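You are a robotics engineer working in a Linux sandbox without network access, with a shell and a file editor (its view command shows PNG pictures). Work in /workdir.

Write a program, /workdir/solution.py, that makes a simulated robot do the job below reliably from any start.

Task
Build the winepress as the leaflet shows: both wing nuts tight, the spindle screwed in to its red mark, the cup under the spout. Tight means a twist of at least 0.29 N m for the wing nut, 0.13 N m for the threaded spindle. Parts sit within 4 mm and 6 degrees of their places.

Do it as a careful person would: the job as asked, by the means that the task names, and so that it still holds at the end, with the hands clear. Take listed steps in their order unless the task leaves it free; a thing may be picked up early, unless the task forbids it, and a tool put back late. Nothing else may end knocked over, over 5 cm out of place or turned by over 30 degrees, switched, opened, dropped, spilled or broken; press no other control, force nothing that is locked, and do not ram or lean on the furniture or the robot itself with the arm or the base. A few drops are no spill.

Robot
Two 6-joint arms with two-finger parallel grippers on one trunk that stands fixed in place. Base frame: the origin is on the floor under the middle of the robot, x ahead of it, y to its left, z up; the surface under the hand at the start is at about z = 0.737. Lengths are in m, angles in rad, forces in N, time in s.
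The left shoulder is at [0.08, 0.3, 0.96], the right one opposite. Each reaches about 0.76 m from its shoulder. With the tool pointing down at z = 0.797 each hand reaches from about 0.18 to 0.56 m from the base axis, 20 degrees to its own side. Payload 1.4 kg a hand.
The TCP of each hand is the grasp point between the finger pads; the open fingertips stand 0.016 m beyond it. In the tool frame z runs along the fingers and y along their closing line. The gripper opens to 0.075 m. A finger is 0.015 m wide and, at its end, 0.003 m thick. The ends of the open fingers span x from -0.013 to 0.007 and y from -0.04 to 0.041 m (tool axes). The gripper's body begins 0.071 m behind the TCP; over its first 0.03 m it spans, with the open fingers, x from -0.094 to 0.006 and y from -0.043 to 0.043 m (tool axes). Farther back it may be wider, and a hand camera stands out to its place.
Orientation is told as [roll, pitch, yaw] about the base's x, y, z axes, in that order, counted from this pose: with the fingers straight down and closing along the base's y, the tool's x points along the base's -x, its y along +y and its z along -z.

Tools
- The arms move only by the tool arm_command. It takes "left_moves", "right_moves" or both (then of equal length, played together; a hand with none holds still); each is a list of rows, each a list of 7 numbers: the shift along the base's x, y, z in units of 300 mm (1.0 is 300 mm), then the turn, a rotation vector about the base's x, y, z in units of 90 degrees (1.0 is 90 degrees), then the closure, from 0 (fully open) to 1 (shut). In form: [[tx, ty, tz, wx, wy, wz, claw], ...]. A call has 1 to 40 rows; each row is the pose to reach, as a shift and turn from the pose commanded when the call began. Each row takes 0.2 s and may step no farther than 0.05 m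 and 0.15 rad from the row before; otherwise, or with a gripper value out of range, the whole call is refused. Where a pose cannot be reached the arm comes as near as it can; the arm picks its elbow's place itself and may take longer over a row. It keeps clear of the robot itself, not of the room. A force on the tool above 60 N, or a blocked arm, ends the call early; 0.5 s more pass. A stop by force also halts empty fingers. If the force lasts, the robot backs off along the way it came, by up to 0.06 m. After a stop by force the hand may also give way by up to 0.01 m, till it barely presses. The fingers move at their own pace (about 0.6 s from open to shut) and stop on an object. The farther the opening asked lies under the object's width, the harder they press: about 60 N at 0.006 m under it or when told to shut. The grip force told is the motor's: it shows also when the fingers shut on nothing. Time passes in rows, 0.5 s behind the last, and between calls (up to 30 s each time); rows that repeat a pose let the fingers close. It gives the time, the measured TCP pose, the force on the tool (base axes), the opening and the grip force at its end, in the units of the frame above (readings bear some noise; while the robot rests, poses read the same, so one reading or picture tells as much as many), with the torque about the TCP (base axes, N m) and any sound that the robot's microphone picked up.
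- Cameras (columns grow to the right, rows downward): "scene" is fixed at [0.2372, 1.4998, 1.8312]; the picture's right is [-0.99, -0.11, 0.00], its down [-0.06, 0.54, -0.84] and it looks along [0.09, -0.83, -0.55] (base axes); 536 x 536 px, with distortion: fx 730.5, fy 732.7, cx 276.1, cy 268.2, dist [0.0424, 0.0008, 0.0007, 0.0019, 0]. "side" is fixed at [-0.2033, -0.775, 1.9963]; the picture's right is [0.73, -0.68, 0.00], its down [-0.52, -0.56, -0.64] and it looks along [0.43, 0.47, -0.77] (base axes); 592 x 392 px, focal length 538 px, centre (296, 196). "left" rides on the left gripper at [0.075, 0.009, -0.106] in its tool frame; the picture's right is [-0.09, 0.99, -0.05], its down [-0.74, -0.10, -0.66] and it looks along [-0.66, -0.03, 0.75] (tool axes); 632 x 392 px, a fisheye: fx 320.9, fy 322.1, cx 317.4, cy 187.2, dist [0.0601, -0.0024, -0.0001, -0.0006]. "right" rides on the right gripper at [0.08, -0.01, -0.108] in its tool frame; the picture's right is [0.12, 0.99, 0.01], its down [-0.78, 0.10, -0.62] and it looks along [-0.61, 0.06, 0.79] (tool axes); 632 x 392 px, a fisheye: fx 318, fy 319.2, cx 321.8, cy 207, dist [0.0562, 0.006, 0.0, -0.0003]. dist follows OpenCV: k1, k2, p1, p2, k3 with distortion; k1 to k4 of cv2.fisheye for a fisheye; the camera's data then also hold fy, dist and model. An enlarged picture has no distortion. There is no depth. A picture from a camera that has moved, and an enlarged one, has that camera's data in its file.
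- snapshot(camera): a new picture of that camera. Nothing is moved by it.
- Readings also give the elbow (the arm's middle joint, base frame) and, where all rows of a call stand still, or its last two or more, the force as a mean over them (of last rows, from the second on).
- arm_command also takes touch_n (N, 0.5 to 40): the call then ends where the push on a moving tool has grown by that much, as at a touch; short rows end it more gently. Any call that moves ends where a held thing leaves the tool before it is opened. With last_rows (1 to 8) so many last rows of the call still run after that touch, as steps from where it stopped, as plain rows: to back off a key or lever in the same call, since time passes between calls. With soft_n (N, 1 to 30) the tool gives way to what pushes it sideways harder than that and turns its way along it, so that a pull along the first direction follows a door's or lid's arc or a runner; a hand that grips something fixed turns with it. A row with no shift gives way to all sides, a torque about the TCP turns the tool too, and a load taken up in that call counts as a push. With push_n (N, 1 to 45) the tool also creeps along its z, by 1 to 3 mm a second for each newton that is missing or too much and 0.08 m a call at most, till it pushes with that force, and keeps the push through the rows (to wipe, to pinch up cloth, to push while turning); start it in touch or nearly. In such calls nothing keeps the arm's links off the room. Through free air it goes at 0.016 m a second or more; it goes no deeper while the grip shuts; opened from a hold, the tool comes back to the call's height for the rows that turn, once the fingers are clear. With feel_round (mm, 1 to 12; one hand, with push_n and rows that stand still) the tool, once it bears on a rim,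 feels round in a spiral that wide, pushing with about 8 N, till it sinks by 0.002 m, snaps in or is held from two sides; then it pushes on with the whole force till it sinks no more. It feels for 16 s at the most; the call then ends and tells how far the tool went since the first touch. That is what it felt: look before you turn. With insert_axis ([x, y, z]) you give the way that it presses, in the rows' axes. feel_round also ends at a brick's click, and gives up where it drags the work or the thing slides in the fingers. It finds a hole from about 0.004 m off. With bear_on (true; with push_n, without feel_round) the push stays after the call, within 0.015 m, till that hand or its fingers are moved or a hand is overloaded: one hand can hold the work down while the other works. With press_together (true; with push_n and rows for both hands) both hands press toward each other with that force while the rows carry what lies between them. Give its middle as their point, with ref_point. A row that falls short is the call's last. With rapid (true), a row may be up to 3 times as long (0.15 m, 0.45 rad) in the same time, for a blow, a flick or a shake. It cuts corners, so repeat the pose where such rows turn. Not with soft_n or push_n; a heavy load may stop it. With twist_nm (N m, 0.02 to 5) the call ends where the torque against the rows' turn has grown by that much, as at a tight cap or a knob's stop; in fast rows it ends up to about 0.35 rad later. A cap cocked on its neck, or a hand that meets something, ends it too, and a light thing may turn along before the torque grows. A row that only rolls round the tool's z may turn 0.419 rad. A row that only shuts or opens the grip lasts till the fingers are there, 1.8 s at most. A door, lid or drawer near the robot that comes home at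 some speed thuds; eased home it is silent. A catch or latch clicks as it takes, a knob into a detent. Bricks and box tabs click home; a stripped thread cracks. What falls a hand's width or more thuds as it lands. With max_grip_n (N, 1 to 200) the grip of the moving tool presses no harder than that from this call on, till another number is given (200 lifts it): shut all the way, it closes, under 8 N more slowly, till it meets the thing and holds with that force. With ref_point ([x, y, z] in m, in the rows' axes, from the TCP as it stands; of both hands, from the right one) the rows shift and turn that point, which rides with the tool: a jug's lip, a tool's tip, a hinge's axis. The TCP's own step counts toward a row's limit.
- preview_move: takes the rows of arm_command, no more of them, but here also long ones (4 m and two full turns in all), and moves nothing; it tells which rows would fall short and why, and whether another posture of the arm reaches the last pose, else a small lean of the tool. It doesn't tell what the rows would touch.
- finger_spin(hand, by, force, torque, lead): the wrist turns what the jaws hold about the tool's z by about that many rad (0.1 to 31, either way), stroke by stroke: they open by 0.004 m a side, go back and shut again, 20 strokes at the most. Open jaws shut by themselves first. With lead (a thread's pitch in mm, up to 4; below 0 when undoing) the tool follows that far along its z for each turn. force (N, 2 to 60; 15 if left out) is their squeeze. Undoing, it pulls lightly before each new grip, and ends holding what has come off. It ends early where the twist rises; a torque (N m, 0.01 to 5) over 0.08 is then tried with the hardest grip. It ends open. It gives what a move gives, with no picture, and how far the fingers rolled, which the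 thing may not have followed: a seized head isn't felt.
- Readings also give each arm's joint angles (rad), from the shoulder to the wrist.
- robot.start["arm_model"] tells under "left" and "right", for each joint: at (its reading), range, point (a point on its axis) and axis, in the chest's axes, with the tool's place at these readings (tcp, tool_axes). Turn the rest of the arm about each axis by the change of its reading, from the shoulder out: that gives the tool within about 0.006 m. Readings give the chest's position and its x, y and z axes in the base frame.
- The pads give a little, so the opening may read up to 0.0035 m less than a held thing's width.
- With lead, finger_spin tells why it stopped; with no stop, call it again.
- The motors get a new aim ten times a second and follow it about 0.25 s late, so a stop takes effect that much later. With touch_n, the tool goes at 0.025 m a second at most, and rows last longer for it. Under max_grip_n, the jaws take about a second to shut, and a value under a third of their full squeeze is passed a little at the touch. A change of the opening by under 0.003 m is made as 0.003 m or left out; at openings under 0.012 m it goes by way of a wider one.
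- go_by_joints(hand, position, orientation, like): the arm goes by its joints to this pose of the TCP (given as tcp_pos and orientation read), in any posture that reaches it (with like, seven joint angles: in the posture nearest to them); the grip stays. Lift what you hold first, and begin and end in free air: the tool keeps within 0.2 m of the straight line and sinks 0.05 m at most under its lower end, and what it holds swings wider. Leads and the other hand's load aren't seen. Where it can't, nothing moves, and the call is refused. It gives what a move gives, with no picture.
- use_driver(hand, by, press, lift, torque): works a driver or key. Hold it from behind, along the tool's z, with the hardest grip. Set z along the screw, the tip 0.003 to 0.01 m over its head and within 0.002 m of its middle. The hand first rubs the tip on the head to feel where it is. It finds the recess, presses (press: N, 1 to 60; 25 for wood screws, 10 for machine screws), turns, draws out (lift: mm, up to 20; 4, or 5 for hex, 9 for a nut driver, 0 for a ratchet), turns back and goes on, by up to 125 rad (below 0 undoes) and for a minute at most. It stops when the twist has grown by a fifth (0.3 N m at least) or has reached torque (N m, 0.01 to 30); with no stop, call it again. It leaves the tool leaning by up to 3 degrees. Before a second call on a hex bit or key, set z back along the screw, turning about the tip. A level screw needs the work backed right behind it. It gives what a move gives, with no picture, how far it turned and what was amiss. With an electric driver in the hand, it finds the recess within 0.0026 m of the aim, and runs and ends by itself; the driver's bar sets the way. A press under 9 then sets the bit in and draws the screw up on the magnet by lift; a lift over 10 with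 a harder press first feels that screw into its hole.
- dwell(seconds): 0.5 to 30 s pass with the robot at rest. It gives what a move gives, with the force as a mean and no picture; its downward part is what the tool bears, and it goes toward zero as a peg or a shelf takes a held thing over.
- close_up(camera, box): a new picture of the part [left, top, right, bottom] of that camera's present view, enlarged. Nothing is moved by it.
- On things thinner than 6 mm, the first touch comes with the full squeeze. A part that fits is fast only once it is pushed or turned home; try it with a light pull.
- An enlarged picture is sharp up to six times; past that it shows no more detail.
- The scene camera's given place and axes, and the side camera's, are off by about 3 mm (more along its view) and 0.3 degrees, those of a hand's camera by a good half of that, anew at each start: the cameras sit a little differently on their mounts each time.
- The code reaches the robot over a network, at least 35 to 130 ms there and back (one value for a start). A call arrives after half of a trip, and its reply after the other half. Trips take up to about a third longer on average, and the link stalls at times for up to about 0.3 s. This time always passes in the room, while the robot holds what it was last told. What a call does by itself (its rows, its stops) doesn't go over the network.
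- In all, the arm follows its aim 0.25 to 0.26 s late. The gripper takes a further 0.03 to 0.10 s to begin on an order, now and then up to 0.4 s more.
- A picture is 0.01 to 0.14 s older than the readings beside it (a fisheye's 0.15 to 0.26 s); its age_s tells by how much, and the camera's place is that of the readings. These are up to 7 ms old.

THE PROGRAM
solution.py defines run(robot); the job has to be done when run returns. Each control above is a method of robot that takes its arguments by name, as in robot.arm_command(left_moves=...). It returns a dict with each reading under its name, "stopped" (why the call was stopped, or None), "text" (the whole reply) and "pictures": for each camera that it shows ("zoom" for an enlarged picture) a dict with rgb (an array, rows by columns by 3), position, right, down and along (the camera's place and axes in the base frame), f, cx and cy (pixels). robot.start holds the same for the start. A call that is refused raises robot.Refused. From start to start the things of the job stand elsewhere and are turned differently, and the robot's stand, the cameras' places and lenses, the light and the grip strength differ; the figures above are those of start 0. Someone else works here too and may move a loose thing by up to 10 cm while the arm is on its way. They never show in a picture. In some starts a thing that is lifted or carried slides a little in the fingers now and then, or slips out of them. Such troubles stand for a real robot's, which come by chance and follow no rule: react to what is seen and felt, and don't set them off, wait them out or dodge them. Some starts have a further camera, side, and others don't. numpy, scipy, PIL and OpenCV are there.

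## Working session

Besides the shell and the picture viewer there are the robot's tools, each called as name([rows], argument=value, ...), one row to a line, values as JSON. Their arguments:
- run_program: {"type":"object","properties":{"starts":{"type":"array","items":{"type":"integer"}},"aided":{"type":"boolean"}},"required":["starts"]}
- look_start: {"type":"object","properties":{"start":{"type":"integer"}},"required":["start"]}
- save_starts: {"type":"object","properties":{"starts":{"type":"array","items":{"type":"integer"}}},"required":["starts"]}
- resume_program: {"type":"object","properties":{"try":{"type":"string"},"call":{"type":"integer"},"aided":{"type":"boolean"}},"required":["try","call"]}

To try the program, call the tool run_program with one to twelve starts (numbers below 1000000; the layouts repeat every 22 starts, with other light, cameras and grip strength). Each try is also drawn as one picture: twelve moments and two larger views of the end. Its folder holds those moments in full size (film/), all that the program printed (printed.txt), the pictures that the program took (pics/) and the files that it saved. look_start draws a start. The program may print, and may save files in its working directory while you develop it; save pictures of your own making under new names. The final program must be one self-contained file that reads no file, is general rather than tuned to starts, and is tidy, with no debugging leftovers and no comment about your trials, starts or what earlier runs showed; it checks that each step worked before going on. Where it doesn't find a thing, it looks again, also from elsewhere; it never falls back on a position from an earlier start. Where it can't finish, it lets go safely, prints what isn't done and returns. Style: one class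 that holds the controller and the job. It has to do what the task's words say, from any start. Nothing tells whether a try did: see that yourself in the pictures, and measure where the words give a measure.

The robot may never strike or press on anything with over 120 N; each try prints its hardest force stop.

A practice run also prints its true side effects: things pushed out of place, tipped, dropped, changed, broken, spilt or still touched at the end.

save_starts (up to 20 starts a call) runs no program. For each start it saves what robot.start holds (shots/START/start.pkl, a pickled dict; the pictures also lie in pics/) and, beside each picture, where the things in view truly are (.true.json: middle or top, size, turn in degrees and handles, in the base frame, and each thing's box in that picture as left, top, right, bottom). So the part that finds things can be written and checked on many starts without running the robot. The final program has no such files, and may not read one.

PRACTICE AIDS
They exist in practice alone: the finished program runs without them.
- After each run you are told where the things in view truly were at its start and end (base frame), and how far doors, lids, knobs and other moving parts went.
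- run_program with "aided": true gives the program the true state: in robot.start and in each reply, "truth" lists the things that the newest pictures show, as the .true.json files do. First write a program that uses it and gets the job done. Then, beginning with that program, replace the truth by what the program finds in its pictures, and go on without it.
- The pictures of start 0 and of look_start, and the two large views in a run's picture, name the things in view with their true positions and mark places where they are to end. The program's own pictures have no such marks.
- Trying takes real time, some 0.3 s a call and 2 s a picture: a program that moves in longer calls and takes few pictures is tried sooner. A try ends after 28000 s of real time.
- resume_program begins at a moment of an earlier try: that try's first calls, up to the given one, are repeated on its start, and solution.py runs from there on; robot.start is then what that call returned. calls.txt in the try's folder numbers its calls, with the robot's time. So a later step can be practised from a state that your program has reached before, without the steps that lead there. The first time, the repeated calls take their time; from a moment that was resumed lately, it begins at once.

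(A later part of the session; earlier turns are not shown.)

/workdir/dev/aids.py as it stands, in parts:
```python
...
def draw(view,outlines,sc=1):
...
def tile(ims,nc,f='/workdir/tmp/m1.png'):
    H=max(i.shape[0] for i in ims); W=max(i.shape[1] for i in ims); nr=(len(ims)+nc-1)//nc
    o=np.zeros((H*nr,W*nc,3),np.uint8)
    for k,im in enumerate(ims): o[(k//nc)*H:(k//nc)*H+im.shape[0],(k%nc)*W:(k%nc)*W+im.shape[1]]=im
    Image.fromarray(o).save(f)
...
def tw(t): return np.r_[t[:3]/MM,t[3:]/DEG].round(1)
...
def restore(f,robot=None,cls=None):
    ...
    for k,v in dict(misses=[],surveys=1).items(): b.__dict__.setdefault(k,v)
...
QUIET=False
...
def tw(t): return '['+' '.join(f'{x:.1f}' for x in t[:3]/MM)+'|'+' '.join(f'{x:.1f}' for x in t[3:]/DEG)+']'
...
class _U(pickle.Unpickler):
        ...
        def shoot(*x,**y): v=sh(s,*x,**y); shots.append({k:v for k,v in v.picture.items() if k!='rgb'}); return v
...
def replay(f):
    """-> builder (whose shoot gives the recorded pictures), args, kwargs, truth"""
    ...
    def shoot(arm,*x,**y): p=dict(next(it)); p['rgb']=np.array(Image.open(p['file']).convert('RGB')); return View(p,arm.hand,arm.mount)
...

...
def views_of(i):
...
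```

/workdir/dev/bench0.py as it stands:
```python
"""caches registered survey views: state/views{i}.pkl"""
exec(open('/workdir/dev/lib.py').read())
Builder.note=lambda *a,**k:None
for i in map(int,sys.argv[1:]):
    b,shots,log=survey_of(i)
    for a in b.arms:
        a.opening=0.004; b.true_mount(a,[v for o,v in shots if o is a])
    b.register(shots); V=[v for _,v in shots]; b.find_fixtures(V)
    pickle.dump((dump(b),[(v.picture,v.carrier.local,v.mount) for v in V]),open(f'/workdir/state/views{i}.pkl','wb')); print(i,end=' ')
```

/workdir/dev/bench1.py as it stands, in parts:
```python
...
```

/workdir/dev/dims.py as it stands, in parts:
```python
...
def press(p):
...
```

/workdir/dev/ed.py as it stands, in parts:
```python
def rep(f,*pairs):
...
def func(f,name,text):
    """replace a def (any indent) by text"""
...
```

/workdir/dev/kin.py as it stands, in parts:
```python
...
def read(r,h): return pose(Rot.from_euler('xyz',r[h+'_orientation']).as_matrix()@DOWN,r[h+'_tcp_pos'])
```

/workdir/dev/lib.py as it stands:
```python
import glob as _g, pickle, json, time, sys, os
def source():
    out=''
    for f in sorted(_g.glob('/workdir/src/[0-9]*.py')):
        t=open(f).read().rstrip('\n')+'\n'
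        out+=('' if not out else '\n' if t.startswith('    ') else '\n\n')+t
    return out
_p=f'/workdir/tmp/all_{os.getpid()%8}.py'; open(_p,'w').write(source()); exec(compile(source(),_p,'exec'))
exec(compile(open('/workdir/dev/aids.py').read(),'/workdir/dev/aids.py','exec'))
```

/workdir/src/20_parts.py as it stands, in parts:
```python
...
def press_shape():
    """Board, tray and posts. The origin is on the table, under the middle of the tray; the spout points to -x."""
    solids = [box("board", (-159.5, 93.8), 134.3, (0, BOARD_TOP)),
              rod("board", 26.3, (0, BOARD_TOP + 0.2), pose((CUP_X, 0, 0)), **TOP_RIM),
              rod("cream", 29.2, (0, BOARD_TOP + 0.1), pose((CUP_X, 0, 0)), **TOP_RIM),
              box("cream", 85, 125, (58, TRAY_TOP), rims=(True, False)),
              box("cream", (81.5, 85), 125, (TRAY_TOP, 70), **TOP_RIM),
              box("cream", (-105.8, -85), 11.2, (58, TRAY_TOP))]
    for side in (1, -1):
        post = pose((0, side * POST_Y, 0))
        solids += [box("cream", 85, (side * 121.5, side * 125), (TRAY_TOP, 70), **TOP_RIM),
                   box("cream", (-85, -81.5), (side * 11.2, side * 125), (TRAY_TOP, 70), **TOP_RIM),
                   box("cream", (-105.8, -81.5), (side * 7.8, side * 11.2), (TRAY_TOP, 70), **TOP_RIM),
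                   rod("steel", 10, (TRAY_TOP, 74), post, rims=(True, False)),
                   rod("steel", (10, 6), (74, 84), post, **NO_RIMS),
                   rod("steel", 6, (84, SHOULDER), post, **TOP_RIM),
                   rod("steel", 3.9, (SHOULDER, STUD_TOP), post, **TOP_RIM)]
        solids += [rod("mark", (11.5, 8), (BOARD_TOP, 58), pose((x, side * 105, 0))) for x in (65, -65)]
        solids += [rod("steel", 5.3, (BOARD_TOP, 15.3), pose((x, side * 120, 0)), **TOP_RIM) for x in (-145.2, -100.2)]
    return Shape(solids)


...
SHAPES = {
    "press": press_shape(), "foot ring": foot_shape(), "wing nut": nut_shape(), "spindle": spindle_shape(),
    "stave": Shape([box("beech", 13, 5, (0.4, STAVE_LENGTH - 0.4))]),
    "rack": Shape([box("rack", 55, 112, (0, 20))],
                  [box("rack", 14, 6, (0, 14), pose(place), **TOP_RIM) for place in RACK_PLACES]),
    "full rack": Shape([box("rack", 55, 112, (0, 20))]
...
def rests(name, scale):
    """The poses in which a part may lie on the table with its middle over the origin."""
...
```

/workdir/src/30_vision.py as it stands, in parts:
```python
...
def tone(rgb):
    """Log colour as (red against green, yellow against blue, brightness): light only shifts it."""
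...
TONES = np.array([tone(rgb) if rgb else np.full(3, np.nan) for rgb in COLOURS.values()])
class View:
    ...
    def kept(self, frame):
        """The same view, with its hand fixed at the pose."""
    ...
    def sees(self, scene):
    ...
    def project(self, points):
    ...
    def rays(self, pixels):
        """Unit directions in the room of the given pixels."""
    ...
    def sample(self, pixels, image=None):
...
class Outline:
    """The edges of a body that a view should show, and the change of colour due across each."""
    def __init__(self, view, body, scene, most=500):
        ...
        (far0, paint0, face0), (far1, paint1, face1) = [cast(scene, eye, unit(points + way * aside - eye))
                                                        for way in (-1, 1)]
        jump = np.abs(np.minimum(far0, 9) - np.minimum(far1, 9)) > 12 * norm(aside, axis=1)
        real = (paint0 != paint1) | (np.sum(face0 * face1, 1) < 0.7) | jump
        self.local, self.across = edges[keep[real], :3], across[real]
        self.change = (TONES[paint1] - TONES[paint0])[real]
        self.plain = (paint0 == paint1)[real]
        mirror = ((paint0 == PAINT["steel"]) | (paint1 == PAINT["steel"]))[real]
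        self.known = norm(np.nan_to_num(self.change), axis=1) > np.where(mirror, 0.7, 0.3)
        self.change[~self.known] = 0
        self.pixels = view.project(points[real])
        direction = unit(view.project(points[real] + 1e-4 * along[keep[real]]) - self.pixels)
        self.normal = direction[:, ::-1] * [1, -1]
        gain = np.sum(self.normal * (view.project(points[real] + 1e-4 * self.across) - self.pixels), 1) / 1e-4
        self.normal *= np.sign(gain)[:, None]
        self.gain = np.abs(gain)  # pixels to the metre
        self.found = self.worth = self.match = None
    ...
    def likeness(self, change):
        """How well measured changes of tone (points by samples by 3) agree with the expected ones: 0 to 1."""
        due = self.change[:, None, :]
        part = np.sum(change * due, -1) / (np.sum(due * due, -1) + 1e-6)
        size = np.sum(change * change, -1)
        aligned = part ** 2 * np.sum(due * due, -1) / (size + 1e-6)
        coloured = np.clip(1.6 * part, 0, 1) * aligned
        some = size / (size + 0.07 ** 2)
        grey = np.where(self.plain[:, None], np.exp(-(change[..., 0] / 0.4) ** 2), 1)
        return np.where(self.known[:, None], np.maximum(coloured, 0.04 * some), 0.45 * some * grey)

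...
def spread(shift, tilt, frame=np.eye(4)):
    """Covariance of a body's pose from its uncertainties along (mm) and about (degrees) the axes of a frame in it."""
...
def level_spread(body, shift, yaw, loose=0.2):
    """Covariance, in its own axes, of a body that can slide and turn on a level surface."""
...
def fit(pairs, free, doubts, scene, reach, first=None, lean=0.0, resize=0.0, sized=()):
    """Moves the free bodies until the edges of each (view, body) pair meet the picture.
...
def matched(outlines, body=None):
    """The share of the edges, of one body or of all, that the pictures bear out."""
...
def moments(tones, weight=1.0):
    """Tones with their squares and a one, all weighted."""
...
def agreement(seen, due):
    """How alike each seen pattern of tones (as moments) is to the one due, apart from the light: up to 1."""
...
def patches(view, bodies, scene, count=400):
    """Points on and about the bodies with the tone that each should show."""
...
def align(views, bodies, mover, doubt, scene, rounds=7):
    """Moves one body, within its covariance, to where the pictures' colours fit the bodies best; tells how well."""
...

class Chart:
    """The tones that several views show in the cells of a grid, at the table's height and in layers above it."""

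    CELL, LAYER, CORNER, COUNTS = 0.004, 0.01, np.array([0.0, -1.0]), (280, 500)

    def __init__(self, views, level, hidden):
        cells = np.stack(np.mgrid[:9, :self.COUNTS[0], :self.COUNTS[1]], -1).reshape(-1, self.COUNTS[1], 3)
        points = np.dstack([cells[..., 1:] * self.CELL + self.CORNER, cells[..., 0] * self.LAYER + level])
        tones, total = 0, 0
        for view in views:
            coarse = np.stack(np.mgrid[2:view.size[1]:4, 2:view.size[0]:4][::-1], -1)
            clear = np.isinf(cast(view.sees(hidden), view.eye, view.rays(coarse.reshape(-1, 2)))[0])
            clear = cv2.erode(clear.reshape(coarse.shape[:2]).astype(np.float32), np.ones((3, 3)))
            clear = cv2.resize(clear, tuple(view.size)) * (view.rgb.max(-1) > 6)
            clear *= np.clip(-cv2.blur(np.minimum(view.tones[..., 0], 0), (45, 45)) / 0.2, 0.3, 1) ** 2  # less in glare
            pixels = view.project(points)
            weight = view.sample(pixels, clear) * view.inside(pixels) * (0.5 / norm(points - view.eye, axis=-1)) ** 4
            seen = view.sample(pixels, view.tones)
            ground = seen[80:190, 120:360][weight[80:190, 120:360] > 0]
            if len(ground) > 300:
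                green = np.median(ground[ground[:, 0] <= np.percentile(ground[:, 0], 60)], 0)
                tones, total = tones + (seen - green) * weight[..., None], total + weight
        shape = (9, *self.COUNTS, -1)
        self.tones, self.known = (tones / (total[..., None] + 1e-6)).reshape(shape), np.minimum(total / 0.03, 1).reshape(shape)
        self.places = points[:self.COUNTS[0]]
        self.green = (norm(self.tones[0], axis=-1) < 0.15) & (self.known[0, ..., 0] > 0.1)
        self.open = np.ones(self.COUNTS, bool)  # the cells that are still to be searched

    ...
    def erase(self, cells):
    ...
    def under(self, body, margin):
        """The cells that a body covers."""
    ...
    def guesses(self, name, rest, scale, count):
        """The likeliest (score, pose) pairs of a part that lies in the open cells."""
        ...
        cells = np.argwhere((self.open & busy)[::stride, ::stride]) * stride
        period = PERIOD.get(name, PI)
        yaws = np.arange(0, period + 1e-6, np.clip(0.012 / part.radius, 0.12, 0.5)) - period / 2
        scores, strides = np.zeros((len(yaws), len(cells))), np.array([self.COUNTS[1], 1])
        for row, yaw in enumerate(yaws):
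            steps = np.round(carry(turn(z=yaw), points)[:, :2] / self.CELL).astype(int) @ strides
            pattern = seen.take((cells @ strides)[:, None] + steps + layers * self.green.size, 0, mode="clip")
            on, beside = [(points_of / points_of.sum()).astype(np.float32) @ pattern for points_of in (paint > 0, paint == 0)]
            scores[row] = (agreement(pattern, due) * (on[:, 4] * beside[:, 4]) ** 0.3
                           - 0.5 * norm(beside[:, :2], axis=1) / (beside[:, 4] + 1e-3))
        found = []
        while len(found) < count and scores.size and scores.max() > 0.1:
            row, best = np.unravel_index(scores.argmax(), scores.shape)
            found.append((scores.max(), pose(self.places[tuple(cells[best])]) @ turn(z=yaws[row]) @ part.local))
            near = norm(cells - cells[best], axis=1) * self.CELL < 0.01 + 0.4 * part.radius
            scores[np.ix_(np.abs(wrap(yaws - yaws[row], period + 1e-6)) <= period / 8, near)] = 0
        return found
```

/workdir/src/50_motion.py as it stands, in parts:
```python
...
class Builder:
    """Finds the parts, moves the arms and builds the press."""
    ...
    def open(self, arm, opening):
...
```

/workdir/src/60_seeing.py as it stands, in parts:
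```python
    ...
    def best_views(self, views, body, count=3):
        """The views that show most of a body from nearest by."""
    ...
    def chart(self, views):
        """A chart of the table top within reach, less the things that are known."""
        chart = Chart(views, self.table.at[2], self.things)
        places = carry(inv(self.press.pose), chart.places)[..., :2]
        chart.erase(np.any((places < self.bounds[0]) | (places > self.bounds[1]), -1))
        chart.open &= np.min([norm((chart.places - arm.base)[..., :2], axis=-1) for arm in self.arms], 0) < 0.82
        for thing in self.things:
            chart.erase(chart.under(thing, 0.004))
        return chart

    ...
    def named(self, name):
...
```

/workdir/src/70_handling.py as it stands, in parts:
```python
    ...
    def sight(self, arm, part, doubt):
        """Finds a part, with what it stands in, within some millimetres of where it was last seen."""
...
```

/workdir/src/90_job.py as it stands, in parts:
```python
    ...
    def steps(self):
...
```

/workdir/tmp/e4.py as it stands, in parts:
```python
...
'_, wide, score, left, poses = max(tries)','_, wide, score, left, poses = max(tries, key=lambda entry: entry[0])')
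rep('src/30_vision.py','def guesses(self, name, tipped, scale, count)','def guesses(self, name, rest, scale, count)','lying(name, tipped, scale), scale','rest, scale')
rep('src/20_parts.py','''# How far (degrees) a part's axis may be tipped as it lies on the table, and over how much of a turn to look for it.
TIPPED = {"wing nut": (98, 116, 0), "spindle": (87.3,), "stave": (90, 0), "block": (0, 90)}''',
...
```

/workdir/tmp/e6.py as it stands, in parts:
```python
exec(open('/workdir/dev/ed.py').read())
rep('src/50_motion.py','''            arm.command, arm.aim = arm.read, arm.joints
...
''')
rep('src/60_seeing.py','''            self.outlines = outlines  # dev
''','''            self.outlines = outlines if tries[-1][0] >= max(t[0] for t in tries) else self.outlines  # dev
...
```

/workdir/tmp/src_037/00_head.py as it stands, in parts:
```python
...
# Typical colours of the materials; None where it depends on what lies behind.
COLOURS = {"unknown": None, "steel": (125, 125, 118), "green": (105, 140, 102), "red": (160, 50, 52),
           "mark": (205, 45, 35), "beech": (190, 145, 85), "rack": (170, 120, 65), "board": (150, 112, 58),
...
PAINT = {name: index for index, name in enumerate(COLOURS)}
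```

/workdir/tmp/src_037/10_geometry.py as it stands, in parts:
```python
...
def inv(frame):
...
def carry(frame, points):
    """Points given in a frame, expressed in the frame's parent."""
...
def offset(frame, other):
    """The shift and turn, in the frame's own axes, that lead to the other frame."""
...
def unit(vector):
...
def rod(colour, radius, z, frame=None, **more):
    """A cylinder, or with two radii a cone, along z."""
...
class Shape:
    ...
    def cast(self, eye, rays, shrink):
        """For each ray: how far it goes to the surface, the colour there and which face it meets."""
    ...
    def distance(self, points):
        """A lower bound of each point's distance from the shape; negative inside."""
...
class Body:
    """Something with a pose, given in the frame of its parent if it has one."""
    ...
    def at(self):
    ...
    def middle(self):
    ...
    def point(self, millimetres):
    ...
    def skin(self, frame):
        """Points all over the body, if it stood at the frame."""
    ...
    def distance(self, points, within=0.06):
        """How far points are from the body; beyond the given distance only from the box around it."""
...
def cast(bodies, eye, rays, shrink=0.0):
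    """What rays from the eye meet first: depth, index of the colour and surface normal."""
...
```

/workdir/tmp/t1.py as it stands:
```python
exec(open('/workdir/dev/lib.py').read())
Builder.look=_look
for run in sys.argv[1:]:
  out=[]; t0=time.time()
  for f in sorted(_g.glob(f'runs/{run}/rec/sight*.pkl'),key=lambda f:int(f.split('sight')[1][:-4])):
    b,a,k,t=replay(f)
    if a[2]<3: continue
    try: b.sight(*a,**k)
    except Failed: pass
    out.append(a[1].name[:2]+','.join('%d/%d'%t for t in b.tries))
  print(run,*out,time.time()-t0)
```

View /workdir/tmp/m1.png

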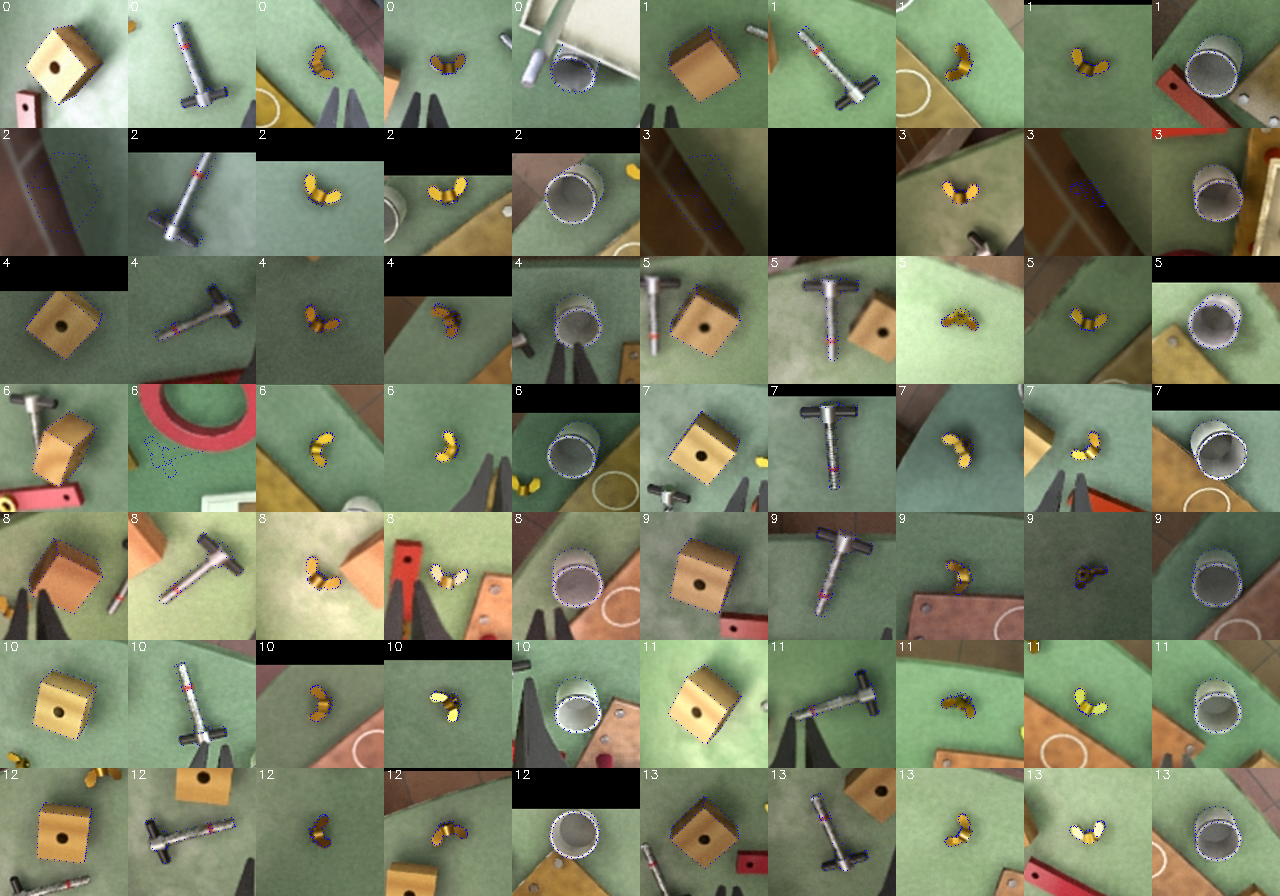

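```bash
cd /workdir && cat >> dev/aids.py <<'E'
def chartpic(c,layer=1):
    M=np.linalg.inv(np.array([[1,0.4,0.12],[-1,0.4,0.12],[0,-0.8,0.12]])); im=np.clip(np.exp((c.tones[layer]+TONES[PAINT['green']])@M)-10,0,255)
    return (im*(0.45+0.55*(c.open&(c.known[0,...,0]>.3)))[...,None]).astype(np.uint8)[::-1,::-1].copy()
E
cat > tmp/t3.py <<'E'
exec(open('/workdir/dev/lib.py').read())
ims=[]
for i in (2,3,6):
    b,V=views_of(i); s=restore(f'state/stock{i}.pkl'); b.things=[t for t in s.things if t.name not in('block','spindle','wing nut','cup')]
    c=b.chart(V); ims.append(cv2.resize(chartpic(c)[20:250,230:445],None,fx=2,fy=2)); print(b.bounds,b.press.at)
tile(ims,3)
E
python3 tmp/t3.py
```

```text
[[-0.27 -0.64]
 [ 0.44  0.64]] [ 0.58 -0.08  0.73]
[[-0.27 -0.64]
 [ 0.44  0.64]] [ 0.61 -0.1   0.74]
[[-0.26 -0.64]
 [ 0.44  0.64]] [ 0.59 -0.07  0.74]
```

View /workdir/tmp/m1.png

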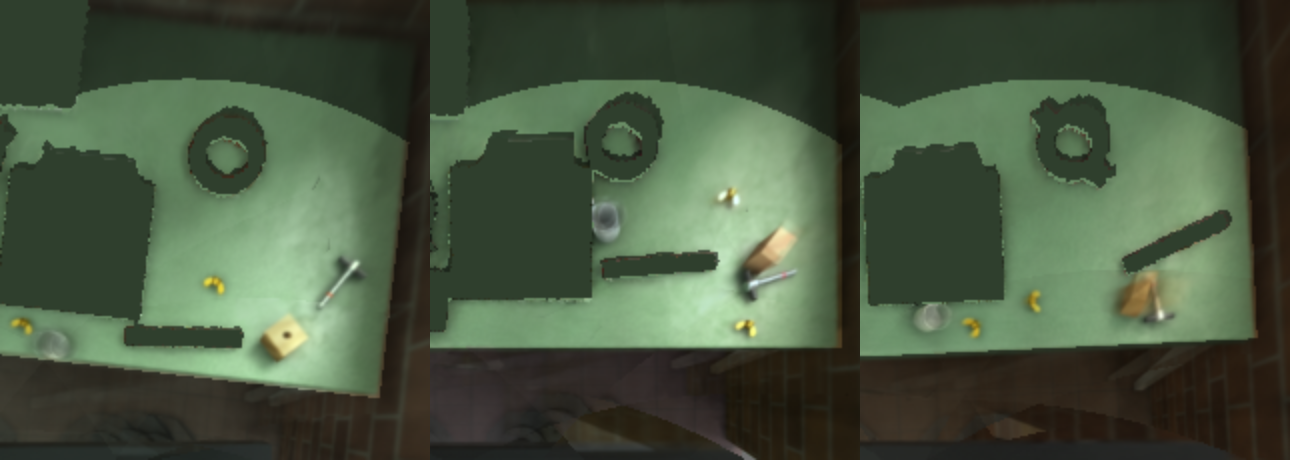

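```bash
cd /workdir && cat > tmp/t3.py <<'E'
exec(open('/workdir/dev/lib.py').read())
ims=[]
for i,name,uv in ((2,'block',(285,337)),(3,'block',(342,250)),(3,'spindle',(340,280)),(3,'wing nut',(298,197)),(6,'spindle',(297,297))):
    b,V=views_of(i); s=restore(f'state/stock{i}.pkl'); b.things=[t for t in s.things if t.name not in('block','spindle','wing nut','cup') or (i==6 and t.name=='block')]
    c=b.chart(V); at=c.places[::-1,::-1][20+uv[1]//2,230+uv[0]//2]
    G=sorted([(*g,k) for k,r in enumerate(rests(name,b.scale)) for g in c.guesses(name,r,b.scale,6)],key=lambda g:-g[0])[:8]
    print(i,name,at,*[f'{g[0]:.2f}r{g[2]}d{norm(carry(g[1],SHAPES[name].middle*b.scale)-at)*1e3:.0f}' for g in G])
    g=min(G,key=lambda g:round(norm(carry(g[1],SHAPES[name].middle*b.scale)-at)/.06)); p=Body(name,SHAPES[name],g[1],scale=b.scale)
    near=b.best_views(V,p); print('   ',[V.index(v) for v in near],[len(patches(v,[p],b.scene+[p])[0]) for v in near],align(near,[p],p,level_spread(p,5,min(25,.6/p.radius)),b.scene+[p],5))
    for v in (near+near+near)[:3]:
        o=Outline(v,p,v.sees(b.scene+[p]),100); c_=v.project(p.middle); r=v.focal[0]*.075/norm(v.eye-p.middle); s=80/r
        im=cv2.warpAffine(v.picture['rgb'],np.array([[s,0,80-s*c_[0]],[0,s,80-s*c_[1]]]),(160,160),flags=cv2.INTER_CUBIC)
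        for u in ((o.pixels-c_)*s+80).round().astype(int):
            if 0<=u.min() and u.max()<160: im[u[1],u[0]]=(0,0,255)
        ims.append(im)
tile(ims,8)
E
python3 tmp/t3.py
```

```text
2 block [ 0.36 -0.49  0.73] 0.77r1d184 0.77r1d210 0.76r1d177 0.76r1d232 0.76r1d415 0.76r1d383 0.59r0d204 0.58r0d202
    [5, 6, 3] [325, 318, 298] 0.4510144461480768
3 block [ 0.54 -0.61  0.74] 0.84r1d179 0.83r1d159 0.81r1d139 0.81r1d166 0.80r1d144 0.80r1d254 0.66r0d188 0.65r0d168
    [5, 9, 6] [334, 299, 296] 0.343906295119882
3 spindle [ 0.48 -0.6   0.74] 0.41r0d1174 0.40r0d210 0.39r0d156 0.38r0d127 0.38r0d49 0.38r0d179
    [9, 5, 6] [371, 400, 398] 0.2819809024919293
3 wing nut [ 0.64 -0.52  0.74] 0.67r1d267 0.67r0d267 0.62r2d259 0.58r2d309 0.57r2d323 0.57r0d255 0.57r1d262 0.57r2d341
    [5, 6, 3] [400, 400, 400] 0.5228084325790405
6 spindle [ 0.44 -0.52  0.74] 0.51r0d714 0.50r0d746 0.50r0d701 0.47r0d195 0.44r0d376 0.43r0d302
    [5, 6, 3] [323, 318, 303] 0.35642919683102836
```

View /workdir/tmp/m1.png

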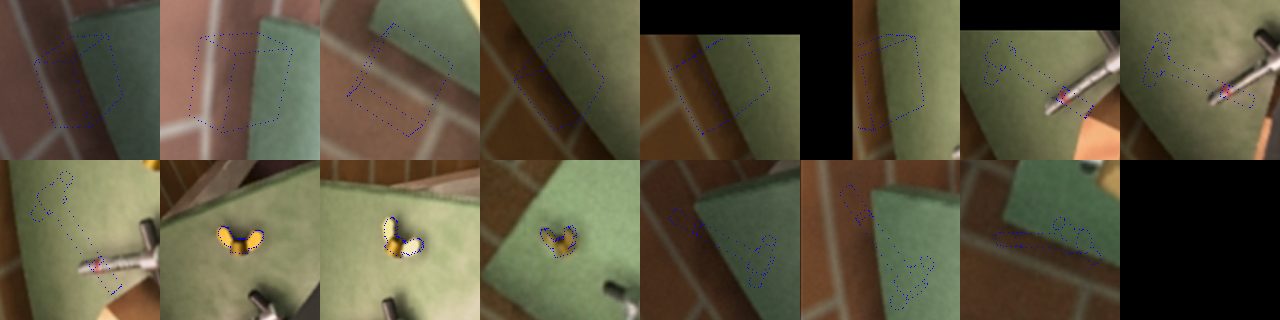

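```bash
cd /workdir && cat > tmp/t3.py <<'E'
exec(open('/workdir/dev/lib.py').read())
M=np.linalg.inv(np.array([[1,0.4,0.12],[-1,0.4,0.12],[0,-0.8,0.12]])); R={}
for i in (0,1,4,5,7,8,9,10,11,12,13):
    b,V=views_of(i); s=restore(f'state/stock{i}.pkl')
    for p in s.things:
      if p.name in('spindle','wing nut','cup','block','plate','beam','rack') or p is s.named('stave')[0]:
        for v in s.best_views(V,p):
            P,due=patches(v,[p],s.scene,1500); T=v.sample(v.project(P)[None],v.tones)[0]; d=p.distance(P)
            g=np.median(T[(d>.006)&(due==TONES[PAINT['green']]).all(1)],0)
            for c,k in PAINT.items():
                m=(d<.001)&(due==TONES[k]).all(1)
                if m.sum()>8 and c!='green': R.setdefault((p.name,c),[]).append(np.r_[np.median(T[m],0)-g,g[0]])
for k,v in R.items():
    v=np.array(v); v=v[np.isfinite(v).all(1)]; print(k,v.mean(0),v.std(0),'model',TONES[PAINT[k[1]]]-TONES[PAINT['green']],(np.exp((v.mean(0)[:3]+TONES[PAINT['green']])@M)-10).round())
E
python3 tmp/t3.py 2>/dev/null
```

```text
('rack', 'beech') [ 0.4   0.33 -0.12 -0.12] [0.02 0.06 0.04 0.04] model [0.52 0.37 0.05] [106.  91.  51.]
('rack', 'rack') [ 0.4   0.3  -0.03 -0.14] [0.05 0.06 0.03 0.06] model [ 0.59  0.44 -0.01] [137. 118.  70.]
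('stave', 'beech') [ 0.25  0.18  0.05 -0.02] [0.07 0.09 0.1  0.06] model [0.52 0.37 0.05] [150. 152.  99.]
('stave', 'rack') [ 0.23  0.18 -0.03 -0.  ] [0.06 0.04 0.05 0.05] model [ 0.59  0.44 -0.01] [119. 123.  79.]
('beam', 'red') [ 0.93  0.32 -0.11 -0.12] [0.27 0.22 0.08 0.05] model [ 1.31  0.26 -0.13] [142.  69.  53.]
('beam', 'brass') [ 0.5   0.66 -0.21 -0.12] [0.14 0.29 0.17 0.05] model [ 0.56  0.93 -0.09] [98. 75. 26.]
('plate', 'steel') [ 0.27  0.1  -0.03 -0.13] [0.04 0.06 0.03 0.06] model [ 0.27 -0.08  0.02] [118. 117.  86.]
('plate', 'beech') [ 0.33  0.21  0.04 -0.13] [0.04 0.06 0.03 0.06] model [0.52 0.37 0.05] [157. 147.  96.]
('block', 'rack') [ 0.29  0.26  0.02 -0.08] [0.07 0.07 0.06 0.05] model [ 0.59  0.44 -0.01] [144. 141.  84.]
('cup', 'enamel') [ 0.13 -0.05  0.03 -0.13] [0.02 0.03 0.06 0.05] model [ 0.27 -0.11  0.03] [120. 138. 116.]
('wing nut', 'brass') [ 0.27  0.53 -0.09 -0.1 ] [0.09 0.21 0.09 0.07] model [ 0.56  0.93 -0.09] [119. 119.  47.]
('spindle', 'steel') [ 0.13 -0.06  0.02 -0.12] [0.04 0.04 0.05 0.06] model [ 0.27 -0.08  0.02] [116. 135. 114.]
('spindle', 'mark') [ 0.49  0.1  -0.03 -0.12] [0.11 0.07 0.06 0.06] model [ 1.63  0.58 -0.15] [130. 103.  85.]
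('spindle', 'black') [ 0.12 -0.04 -0.2  -0.12] [0.04 0.03 0.04 0.06] model [ 0.27 -0.1  -0.32] [59. 71. 57.]
```

```bash
cd /workdir && cat > tmp/t4.py <<'E'
exec(open('/workdir/dev/lib.py').read())
for i in (0,5,7,10):
    b,V=views_of(i); s=restore(f'state/stock{i}.pkl'); p=s.named('block')[0]
    for v in s.best_views(V,p):
        a=v.sample(v.project(p.point([[15,15,36],[60,0,0],[-60,0,0],[0,60,0]]))[None]); print(i,a[0].round().astype(int).tolist(),tone(a[0])[:,0])
E
python3 tmp/t4.py
```

```text
0 [[252, 251, 207], [227, 241, 231], [165, 184, 164], [177, 200, 179]] [ 0.   -0.06 -0.1  -0.12]
0 [[245, 188, 133], [52, 54, 57], [130, 146, 130], [121, 145, 120]] [ 0.25 -0.04 -0.11 -0.17]
0 [[253, 199, 138], [160, 176, 145], [129, 101, 64], [136, 153, 127]] [ 0.23 -0.09  0.23 -0.11]
5 [[194, 153, 102], [154, 166, 131], [118, 132, 101], [128, 146, 107]] [ 0.22 -0.07 -0.1  -0.12]
5 [[253, 241, 187], [254, 254, 243], [198, 215, 174], [232, 253, 205]] [ 0.05  0.   -0.08 -0.08]
5 [[173, 140, 94], [128, 144, 104], [117, 134, 100], [132, 152, 112]] [ 0.2  -0.11 -0.13 -0.13]
7 [[221, 185, 116], [127, 152, 129], [149, 165, 147], [132, 157, 135]] [ 0.17 -0.17 -0.1  -0.16]
7 [[172, 140, 86], [96, 116, 98], [108, 123, 106], [95, 114, 98]] [ 0.19 -0.17 -0.12 -0.17]
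7 [[240, 201, 131], [164, 186, 162], [245, 222, 151], [146, 170, 147]] [ 0.17 -0.12  0.09 -0.14]
10 [[224, 189, 111], [139, 167, 132], [128, 147, 117], [133, 158, 126]] [ 0.16 -0.17 -0.13 -0.16]
10 [[158, 131, 73], [91, 115, 86], [80, 95, 74], [90, 110, 85]] [ 0.18 -0.21 -0.15 -0.18]
10 [[178, 129, 76], [109, 117, 91], [171, 123, 72], [101, 109, 85]] [ 0.3  -0.07  0.31 -0.07]
```

```bash
cd /workdir && cat > tmp/t4.py <<'E'
exec(open('/workdir/dev/lib.py').read())
M=np.linalg.inv(np.array([[1,0.4,0.12],[-1,0.4,0.12],[0,-0.8,0.12]])); R={}
print(np.array(Image.open('tmp/b07.png'))[30,20], np.array(Image.open('runs/040_start5/rec/p1446.png'))[[50,40],[250,430]])
def add(s,v):
    px=np.stack(np.mgrid[3:v.size[1]:5,3:v.size[0]:5][::-1],-1).astype(float); rays=v.rays(px.reshape(-1,2)); d,c,_=cast(v.sees(s.scene),v.eye,rays); C=c.reshape(px.shape[:2]).astype(np.uint8)
    T=v.sample(px,v.tones); out={}
    for n,k in PAINT.items():
        m=cv2.erode((C==k).astype(np.uint8),np.ones((2,2) if n in('steel','brass','black','mark') else (3,3)))>0
        if m.sum()>5: out[n]=np.median(T[m],0)
    if 'green' in out:
        for n in out: R.setdefault(n,[]).append(out[n]-out['green']*(n!='green'))
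for i in (0,1,4,5,7,8,9,10,11,12,13):
    b,V=views_of(i); s=restore(f'state/stock{i}.pkl')
    for v in V[::2]: add(s,v)
for f in _g.glob('runs/03[78]_*/rec/sight*.pkl')[::3]:
    b,a,k,t=replay(f)
    try: QUIET=True; Builder.look=_look; b.sight(*a); add(b,b.shoot(a[0]))
    except Failed: pass
g=np.mean(R['green'],0)
for k,v in R.items():
    if k!='unknown': v=np.array(v); print(k,len(v),np.median(v,0),v.std(0),'model',TONES[PAINT[k]]-TONES[PAINT['green']]*(k!='green'),(np.exp((np.median(v,0)+g*(k!='green'))@M)-10).round())
E
python3 tmp/t4.py
```

```text
[150 166 147] [[183 197 160]
 [184 145  99]]
green 106 [-0.14  0.14  1.76] [0.05 0.04 0.09] model [-0.27  0.13  1.74] [123. 143. 109.]
red 87 [ 1.04  0.27 -0.18] [0.23 0.18 0.08] model [ 1.31  0.26 -0.13] [135.  49.  46.]
mark 31 [ 0.82  0.74 -0.34] [0.22 0.42 0.06] model [ 1.63  0.58 -0.15] [91. 41. 14.]
beech 89 [0.36 0.26 0.02] [0.06 0.09 0.09] model [0.52 0.37 0.05] [166. 132.  86.]
rack 89 [ 0.36  0.33 -0.03] [0.07 0.09 0.08] model [ 0.59  0.44 -0.01] [150. 118.  70.]
board 84 [ 0.36  0.25 -0.06] [0.1  0.15 0.09] model [ 0.54  0.45 -0.05] [134. 106.  69.]
cream 88 [ 0.17 -0.04  0.15] [0.05 0.08 0.07] model [ 0.29 -0.02  0.18] [197. 192. 172.]
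paper 91 [ 0.16 -0.08  0.18] [0.06 0.08 0.07] model [ 0.3  -0.08  0.2 ] [206. 202. 190.]
dark 106 [ 0.16 -0.08 -0.22] [0.03 0.06 0.08] model [ 0.27 -0.1  -0.21] [62. 61. 57.]
steel 88 [ 0.17 -0.02  0.02] [0.05 0.07 0.07] model [ 0.27 -0.08  0.02] [135. 130. 113.]
enamel 42 [ 0.16 -0.06 -0.07] [0.03 0.06 0.07] model [ 0.27 -0.11  0.03] [98. 97. 88.]
brass 15 [ 0.35  0.69 -0.2 ] [0.1  0.33 0.22] model [ 0.56  0.93 -0.09] [105.  83.  27.]
black 4 [ 0.14 -0.12 -0.22] [0.01 0.01 0.06] model [ 0.27 -0.1  -0.32] [61. 61. 59.]
```

```bash
cd /workdir && cat > tmp/e7.py <<'E'
exec(open('/workdir/dev/ed.py').read())
s=open('/workdir/src/00_head.py').read(); a=s.index('COLOURS = '); z=s.index('PAINT = ')
open('/workdir/src/00_head.py','w').write(s[:a]+'''COLOURS = {"unknown": None, "steel": (140, 137, 125), "green": (122, 143, 109), "red": (140, 50, 46),
           "mark": (200, 70, 45), "beech": (175, 140, 92), "rack": (160, 124, 74), "board": (140, 110, 70),
           "cream": (197, 192, 172), "enamel": (120, 119, 109), "brass": (150, 120, 38), "black": (58, 57, 55),
           "paper": (206, 202, 190), "dark": (62, 61, 57)}
'''+s[z:])
rep('src/20_parts.py','rod("mark", (11.5, 8)','rod("red", (11.5, 8)')
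rep('src/30_vision.py','np.where(mirror, 0.7, 0.3)','np.where(mirror, 0.55, 0.2)','np.clip(1.6 * part, 0, 1)','np.clip(1.4 * part, 0, 1)',
'''        self.green = (norm(self.tones[0], axis=-1) < 0.15) & (self.known[0, ..., 0] > 0.1)
''','''        for within in (0.15, 0.1, 0.1):  # tones count from the green round about, whatever the light there
            self.green = (norm(self.tones[0], axis=-1) < within) & (self.known[0, ..., 0] > 0.1)
            sums = cv2.GaussianBlur(moments(self.tones[0], self.green[..., None]), (0, 0), 9)
            self.tones -= sums[..., :3] / (sums[..., 4:] + 0.1)
''',
'''            scores[row] = (agreement(pattern, due) * (on[:, 4] * beside[:, 4]) ** 0.3
''','''            bare = self.green.take((cells @ strides)[:, None] + steps[paint > 0], mode="clip").mean(1)
            scores[row] = (agreement(pattern, due) * (on[:, 4] * beside[:, 4]) ** 0.3 * (1 - bare ** 2)
''')
rep('src/60_seeing.py','(places < self.bounds[0]) | (places > self.bounds[1])','(places < self.bounds[0] + [0, 0.03]) | (places > self.bounds[1] - 0.02)')
E
python3 tmp/e7.py; bash tmp/both.sh dev/bench0.py "0 1 2 3 4 5 6" "7 8 9 10 11 12 13"; bash tmp/both.sh dev/bench1.py "0 1 2 3 4 5 6" "7 8 9 10 11 12 13";  sed -i "s/out.append(a\[1\].name.*/out.append(a[1].name[:2]+'%d\/%d'%max(b.tries,key=sum))/" tmp/t1.py; bash tmp/both.sh tmp/t1.py "037_start34" "037_start5"
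```

```text
0 1 2 3 4 5 6 7 8 9 10 11 12 13 0 lea1.15/.00 foo1.32/.00 top1.58/.00 bea.97/.45 pla1.39/.00 blo1.32/.00 cup1.18/.00 win1.52/.00 win1.49/.00 spi1.12/.78 18s
1 lea1.03/.00 foo1.35/.00 top1.58/.00 bea1.53/.00 pla1.40/.00 blo1.55/.00 cup1.38/.00 win1.51/1.12 win1.26/.00 spi1.33/.00 17s
2 lea.84/.00 foo1.37/.00 top1.52/.00 bea1.36/.00 pla1.35/.00 blo1.26/.00 cup1.00/.75 win1.54/.00 win1.50/.00 spi.92/.85 18s
3 lea1.42/.00 foo1.38/.00 top1.50/.00 bea1.37/.00 pla1.35/.00 blo1.20/.00 cup1.24/.68 win1.11/.84 win.89/.00 spi1.04/.86 18s
4 lea1.09/.00 foo1.34/.00 top1.62/.00 bea1.56/.00 pla1.37/.00 blo1.57/.00 cup1.08/.00 win1.39/.00 win1.33/.00 spi1.26/1.02 24s
5 lea.93/.56 foo1.43/.00 top1.50/.00 bea1.26/.00 pla1.17/.00 blo1.14/.00 cup1.09/.00 win1.42/.00 win1.50/.00 spi1.05/.61 18s
6 lea1.26/.00 foo1.32/.00 top1.59/.00 bea1.27/.00 pla1.45/.00 blo1.43/.00 cup1.29/1.09 win1.48/.00 win1.48/.00 spi1.29/.87 15s
7 lea.89/.00 foo1.38/.00 top1.60/.00 bea1.42/.00 pla1.36/.00 blo1.45/.00 cup1.32/.00 win1.44/1.19 win1.19/.00 spi1.13/1.09 18s
8 lea.63/.00 foo1.33/.00 top1.60/.00 bea1.42/.00 pla1.33/.00 blo1.43/.00 cup1.25/.00 win1.40/.00 win.92/.00 spi1.18/.92 17s
9 lea.86/.44 foo1.35/.00 top1.54/.00 bea1.47/.00 pla1.31/.00 blo1.45/.00 cup1.17/.81 win1.35/.00 win1.40/.00 spi1.07/.79 21s
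10 foo1.34/.94 top1.58/.00 bea1.61/.00 pla1.27/.00 blo1.50/.00 cup1.18/.00 win1.49/.00 win1.34/.00 spi1.25/1.01 19s
11 lea1.00/.74 foo1.36/.00 top1.65/.00 bea1.28/.00 pla1.44/.00 blo1.47/.00 cup1.23/.86 win1.48/.00 win1.40/.00 spi1.18/.99 16s
12 lea1.30/.00 foo1.48/.00 top1.61/.00 bea1.50/.00 pla1.38/.00 blo1.54/.00 cup1.23/.00 win1.35/.00 win1.18/.00 spi1.17/.00 15s
13 lea1.19/.00 foo1.38/.00 top1.55/.00 bea1.53/.00 pla1.28/.00 blo1.52/.00 cup1.23/.75 win1.45/.00 win1.06/.00 spi1.18/.93 15s
037_start34 fo59/59 st68/60 st67/61 st77/63 st72/61 st69/59 st67/59 st55/64 st65/54 st56/61 st64/60 st62/52 st58/57 st60/60 st59/58 st56/59 st72/56 to72/72 pl62/62 be68/64 wi73/64 wi71/71 wi70/70 6.944572925567627
037_start5 fo57/55 fo61/61 st63/56 st67/55 st58/52 st55/56 st53/55 st77/59 st57/55 st58/60 st69/56 st61/58 st66/58 st69/59 to72/56 pl67/67 be70/70 wi68/60 wi70/65 sp57/57 8.697896242141724
```

```bash
cd /workdir && cat > tmp/e8.py <<'E'
exec(open('/workdir/dev/ed.py').read())
rep('src/30_vision.py','''class Chart:
''','''def presence(view, part, scene):
    """How well a picture bears out the change that a part makes to a scene: up to 1."""
    points, due = patches(view, [part], scene + [part])
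    if len(points) < 40:
        return 0.0
    behind = cast(view.sees(scene), view.eye, unit(points - view.eye))[1]
    bare = TONES[np.where(behind > 0, behind, PAINT["green"])]
    return float(agreement(moments(view.sample(view.project(points)[None], view.tones) - bare), due - bare)[0])


class Chart:
''',
'''            bare = self.green.take((cells @ strides)[:, None] + steps[paint > 0], mode="clip").mean(1)
''','''            bare = self.green.take((cells @ strides)[:, None] + steps[paint > 0], mode="clip").mean(1)
''')
func('src/60_seeing.py','find','''
    def appraise(self, part, views, least):
        """Fits a part, from about where it is put, to the views; tells how sure it is to be there (up to 2), if above the least."""
        views, scene = self.best_views(views, part), self.scene + [part]
        if align(views, [part], part, level_spread(part, 5, min(25, 0.6 / part.radius)), scene, 5) < max(0.3, least - 0.8):
            return 0.0
        views = [view.kept(view.carrier.pose) for view in views]
        outlines, _ = fit([(view, part) for view in views], [part] + [view.carrier for view in views],
                          [level_spread(part, 4, 8)] + [spread(1.5, 0.01)] * len(views), scene, 0.005)
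        inside = min(thing.distance(0.8 * part.skin(part.pose) + 0.2 * part.middle).min() for thing in self.things)
        if not outlines or inside < -0.002 - 0.03 * part.radius:
            return 0.0
        shown = max(len(outline) / len(Outline(outline.view, part, [part])) for outline in outlines)
        weights = [len(outline) for outline in outlines]
        self.detail = (np.average([presence(outline.view, part, self.scene) for outline in outlines], weights=weights), matched(outlines), shown)  # dev
        return min(1.0, shown + 0.2) * (np.average([presence(outline.view, part, self.scene) for outline in outlines], weights=weights)
                                        + matched(outlines))

    def find(self, name, views, chart, known=(), best=0.55):
        """Looks for a part in poses known from before and in the open cells of a chart; adds it to the things."""
        guesses = [guess for rest in rests(name, self.scale) for guess in chart.guesses(name, rest, self.scale, 6)]
        found = None
        scores = []  # dev
        for guess in [*known, *[guess for _, guess in sorted(guesses, key=lambda guess: -guess[0])[:8]]]:
            part = Body(name, SHAPES[name], guess, scale=self.scale)
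            if best < 1.3 or norm(part.middle - found.middle) < 0.015:
                score = self.appraise(part, views, best)
                score -= 0.2 * sum(missed == name and norm(place - part.middle) < 0.02 for missed, place in self.misses)
                scores.append((score, part.middle))  # dev
                if score > best:
                    best, found = score, part
        if found:
            self.note(name, round(best, 2), round(max([s for s, at in scores if norm(at - found.middle) > 0.03] + [0]), 2), found.middle.round(3).tolist(), end="; ")
            self.things.append(found)
            chart.erase(chart.under(found, 0.008))
        return found
''')
E
python3 tmp/e8.py; bash tmp/both.sh dev/bench1.py "0 1 2 3 4 5 6" "7 8 9 10 11 12 13"
```

```text
0 lea1.21/.00 foo1.33/.00 top1.58/.00 bea.98/.00 pla1.42/.00 blo1.34/.00 cup1.26/.00 win1.53/.00 win1.51/.00 spi1.13/.35 25s
1 lea1.11/.52 foo1.35/.00 top1.63/.00 bea1.52/.00 pla1.42/.00 blo1.59/.00 cup1.45/.00 win1.52/1.15 win1.39/.00 spi1.29/.72 18s
2 lea.72/.00 foo1.39/.00 top1.57/.00 bea1.37/.00 pla1.35/.00 blo1.29/.00 cup1.03/.69 win1.53/.00 win1.50/.00 spi.91/.56 39s
3 lea1.42/.00 foo1.40/.00 top1.54/.00 bea1.38/.00 pla1.36/.00 blo1.28/.00 cup1.20/.37 win1.12/.88 win.88/.00 spi.96/.43 27s
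4 lea1.05/.34 foo1.37/.00 top1.62/.00 bea1.56/.00 pla1.37/.00 blo1.58/.00 cup1.09/.00 win1.46/.00 win1.33/.00 spi1.24/.81 28s
5 lea1.11/.58 foo1.42/.00 top1.55/.00 bea1.32/.00 pla1.18/.00 blo1.21/.00 cup1.11/.49 win1.43/.00 win1.47/.00 spi1.06/.57 19s
6 lea1.33/.00 foo1.38/.00 top1.61/.00 bea1.30/.00 pla1.45/.00 blo1.52/.00 cup1.33/.00 win1.48/.00 win1.48/.00 spi1.05/.67 15s
7 lea.84/.00 foo1.40/.00 top1.60/.00 bea1.45/.00 pla1.38/.00 blo1.48/.00 cup1.38/.00 win1.45/1.21 win1.21/.00 spi1.14/.10 16s
8 lea.69/.00 foo1.37/.00 top1.61/.00 bea1.45/.00 pla1.34/.00 blo1.47/.00 cup1.34/.00 win1.42/.00 win.92/.00 spi1.19/.45 25s
9 lea.90/.46 foo1.41/.00 top1.59/.00 bea1.47/.00 pla1.32/.00 blo1.45/.00 cup1.17/.51 win1.40/.00 win1.42/.00 spi1.08/.15 34s
10 foo1.38/.95 top1.59/.00 bea1.62/.00 pla1.29/.00 blo1.53/.00 cup1.14/.48 win1.52/.00 win1.34/.00 spi1.20/.66 30s
11 lea1.05/.52 foo1.28/.98 top1.65/.00 bea1.29/.00 pla1.44/.00 blo1.48/.00 cup1.29/.17 win1.48/.00 win1.42/.00 spi1.18/.28 23s
12 lea1.31/.00 foo1.48/.00 top1.62/.00 bea1.50/.00 pla1.38/.00 blo1.56/.00 cup1.41/.00 win1.38/.00 win1.17/.00 spi1.17/.55 16s
13 lea1.37/.00 foo1.38/.00 top1.58/.00 bea1.53/.00 pla1.42/.00 blo1.55/.00 cup1.27/.39 win1.45/.00 win1.07/.00 spi1.11/.42 16s
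```

```bash
cd /workdir && cat > tmp/t3.py <<'E'
exec(open('/workdir/dev/lib.py').read())
ims=[]
for i in (2,7,8,9,10,0):
    b,V=views_of(i); s=restore(f'state/stock{i}.pkl'); L=s.named('leaflet')
    v=s.best_views(V,L[0])[0] if L else V[3]
    ims.append(cv2.resize(draw(v,[Outline(v,p,v.sees(s.scene)) for p in L]),None,fx=.66,fy=.66,interpolation=cv2.INTER_AREA))
tile(ims,3)
for i in range(14):
    s=restore(f'state/stock{i}.pkl')
    for L in s.named('leaflet'): print(i,L.at[:2],tw(offset(s.press.pose,L.pose)),round(s.scale*1e3,3),s.bounds[1])
E
python3 tmp/t3.py
```

```text
0 [0.66 0.23] [157.3 276.1 0.3|0.4 0.0 1.7] 0.977 [0.45 0.64]
1 [0.85 0.23] [236.8 241.7 -0.8|-0.6 -0.2 -2.8] 1.048 [0.44 0.64]
2 [0.85 0.15] [239.7 251.9 0.2|-0.2 0.1 0.5] 1.052 [0.45 0.64]
3 [0.82 0.24] [214.3 345.4 0.5|0.2 0.2 -1.4] 1.018 [0.44 0.64]
4 [0.77 0.27] [190.9 257.5 -0.1|-0.1 0.1 6.3] 0.998 [0.45 0.64]
5 [0.78 0.36] [237.2 360.7 0.4|0.2 0.1 -5.3] 1.011 [0.45 0.63]
6 [0.75 0.35] [174.1 410.3 0.3|0.0 0.2 -3.5] 0.983 [0.44 0.64]
7 [0.76 0.48] [243.8 336.6 -0.1|0.2 -0.1 0.3] 1.003 [0.44 0.63]
8 [0.82 0.37] [237.9 331.7 0.1|-0.1 -0.0 4.8] 1.07 [0.44 0.64]
9 [0.77 0.28] [229.2 255.0 -0.1|0.1 -0.0 3.0] 1.051 [0.45 0.64]
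11 [0.69 0.26] [181.4 327.3 0.0|0.2 0.2 1.2] 0.989 [0.45 0.64]
12 [0.68 0.22] [229.3 244.8 0.4|-0.0 0.1 1.6] 0.979 [0.45 0.64]
13 [0.77 0.27] [246.9 329.2 -0.0|0.1 0.2 1.7] 0.979 [0.46 0.64]
```

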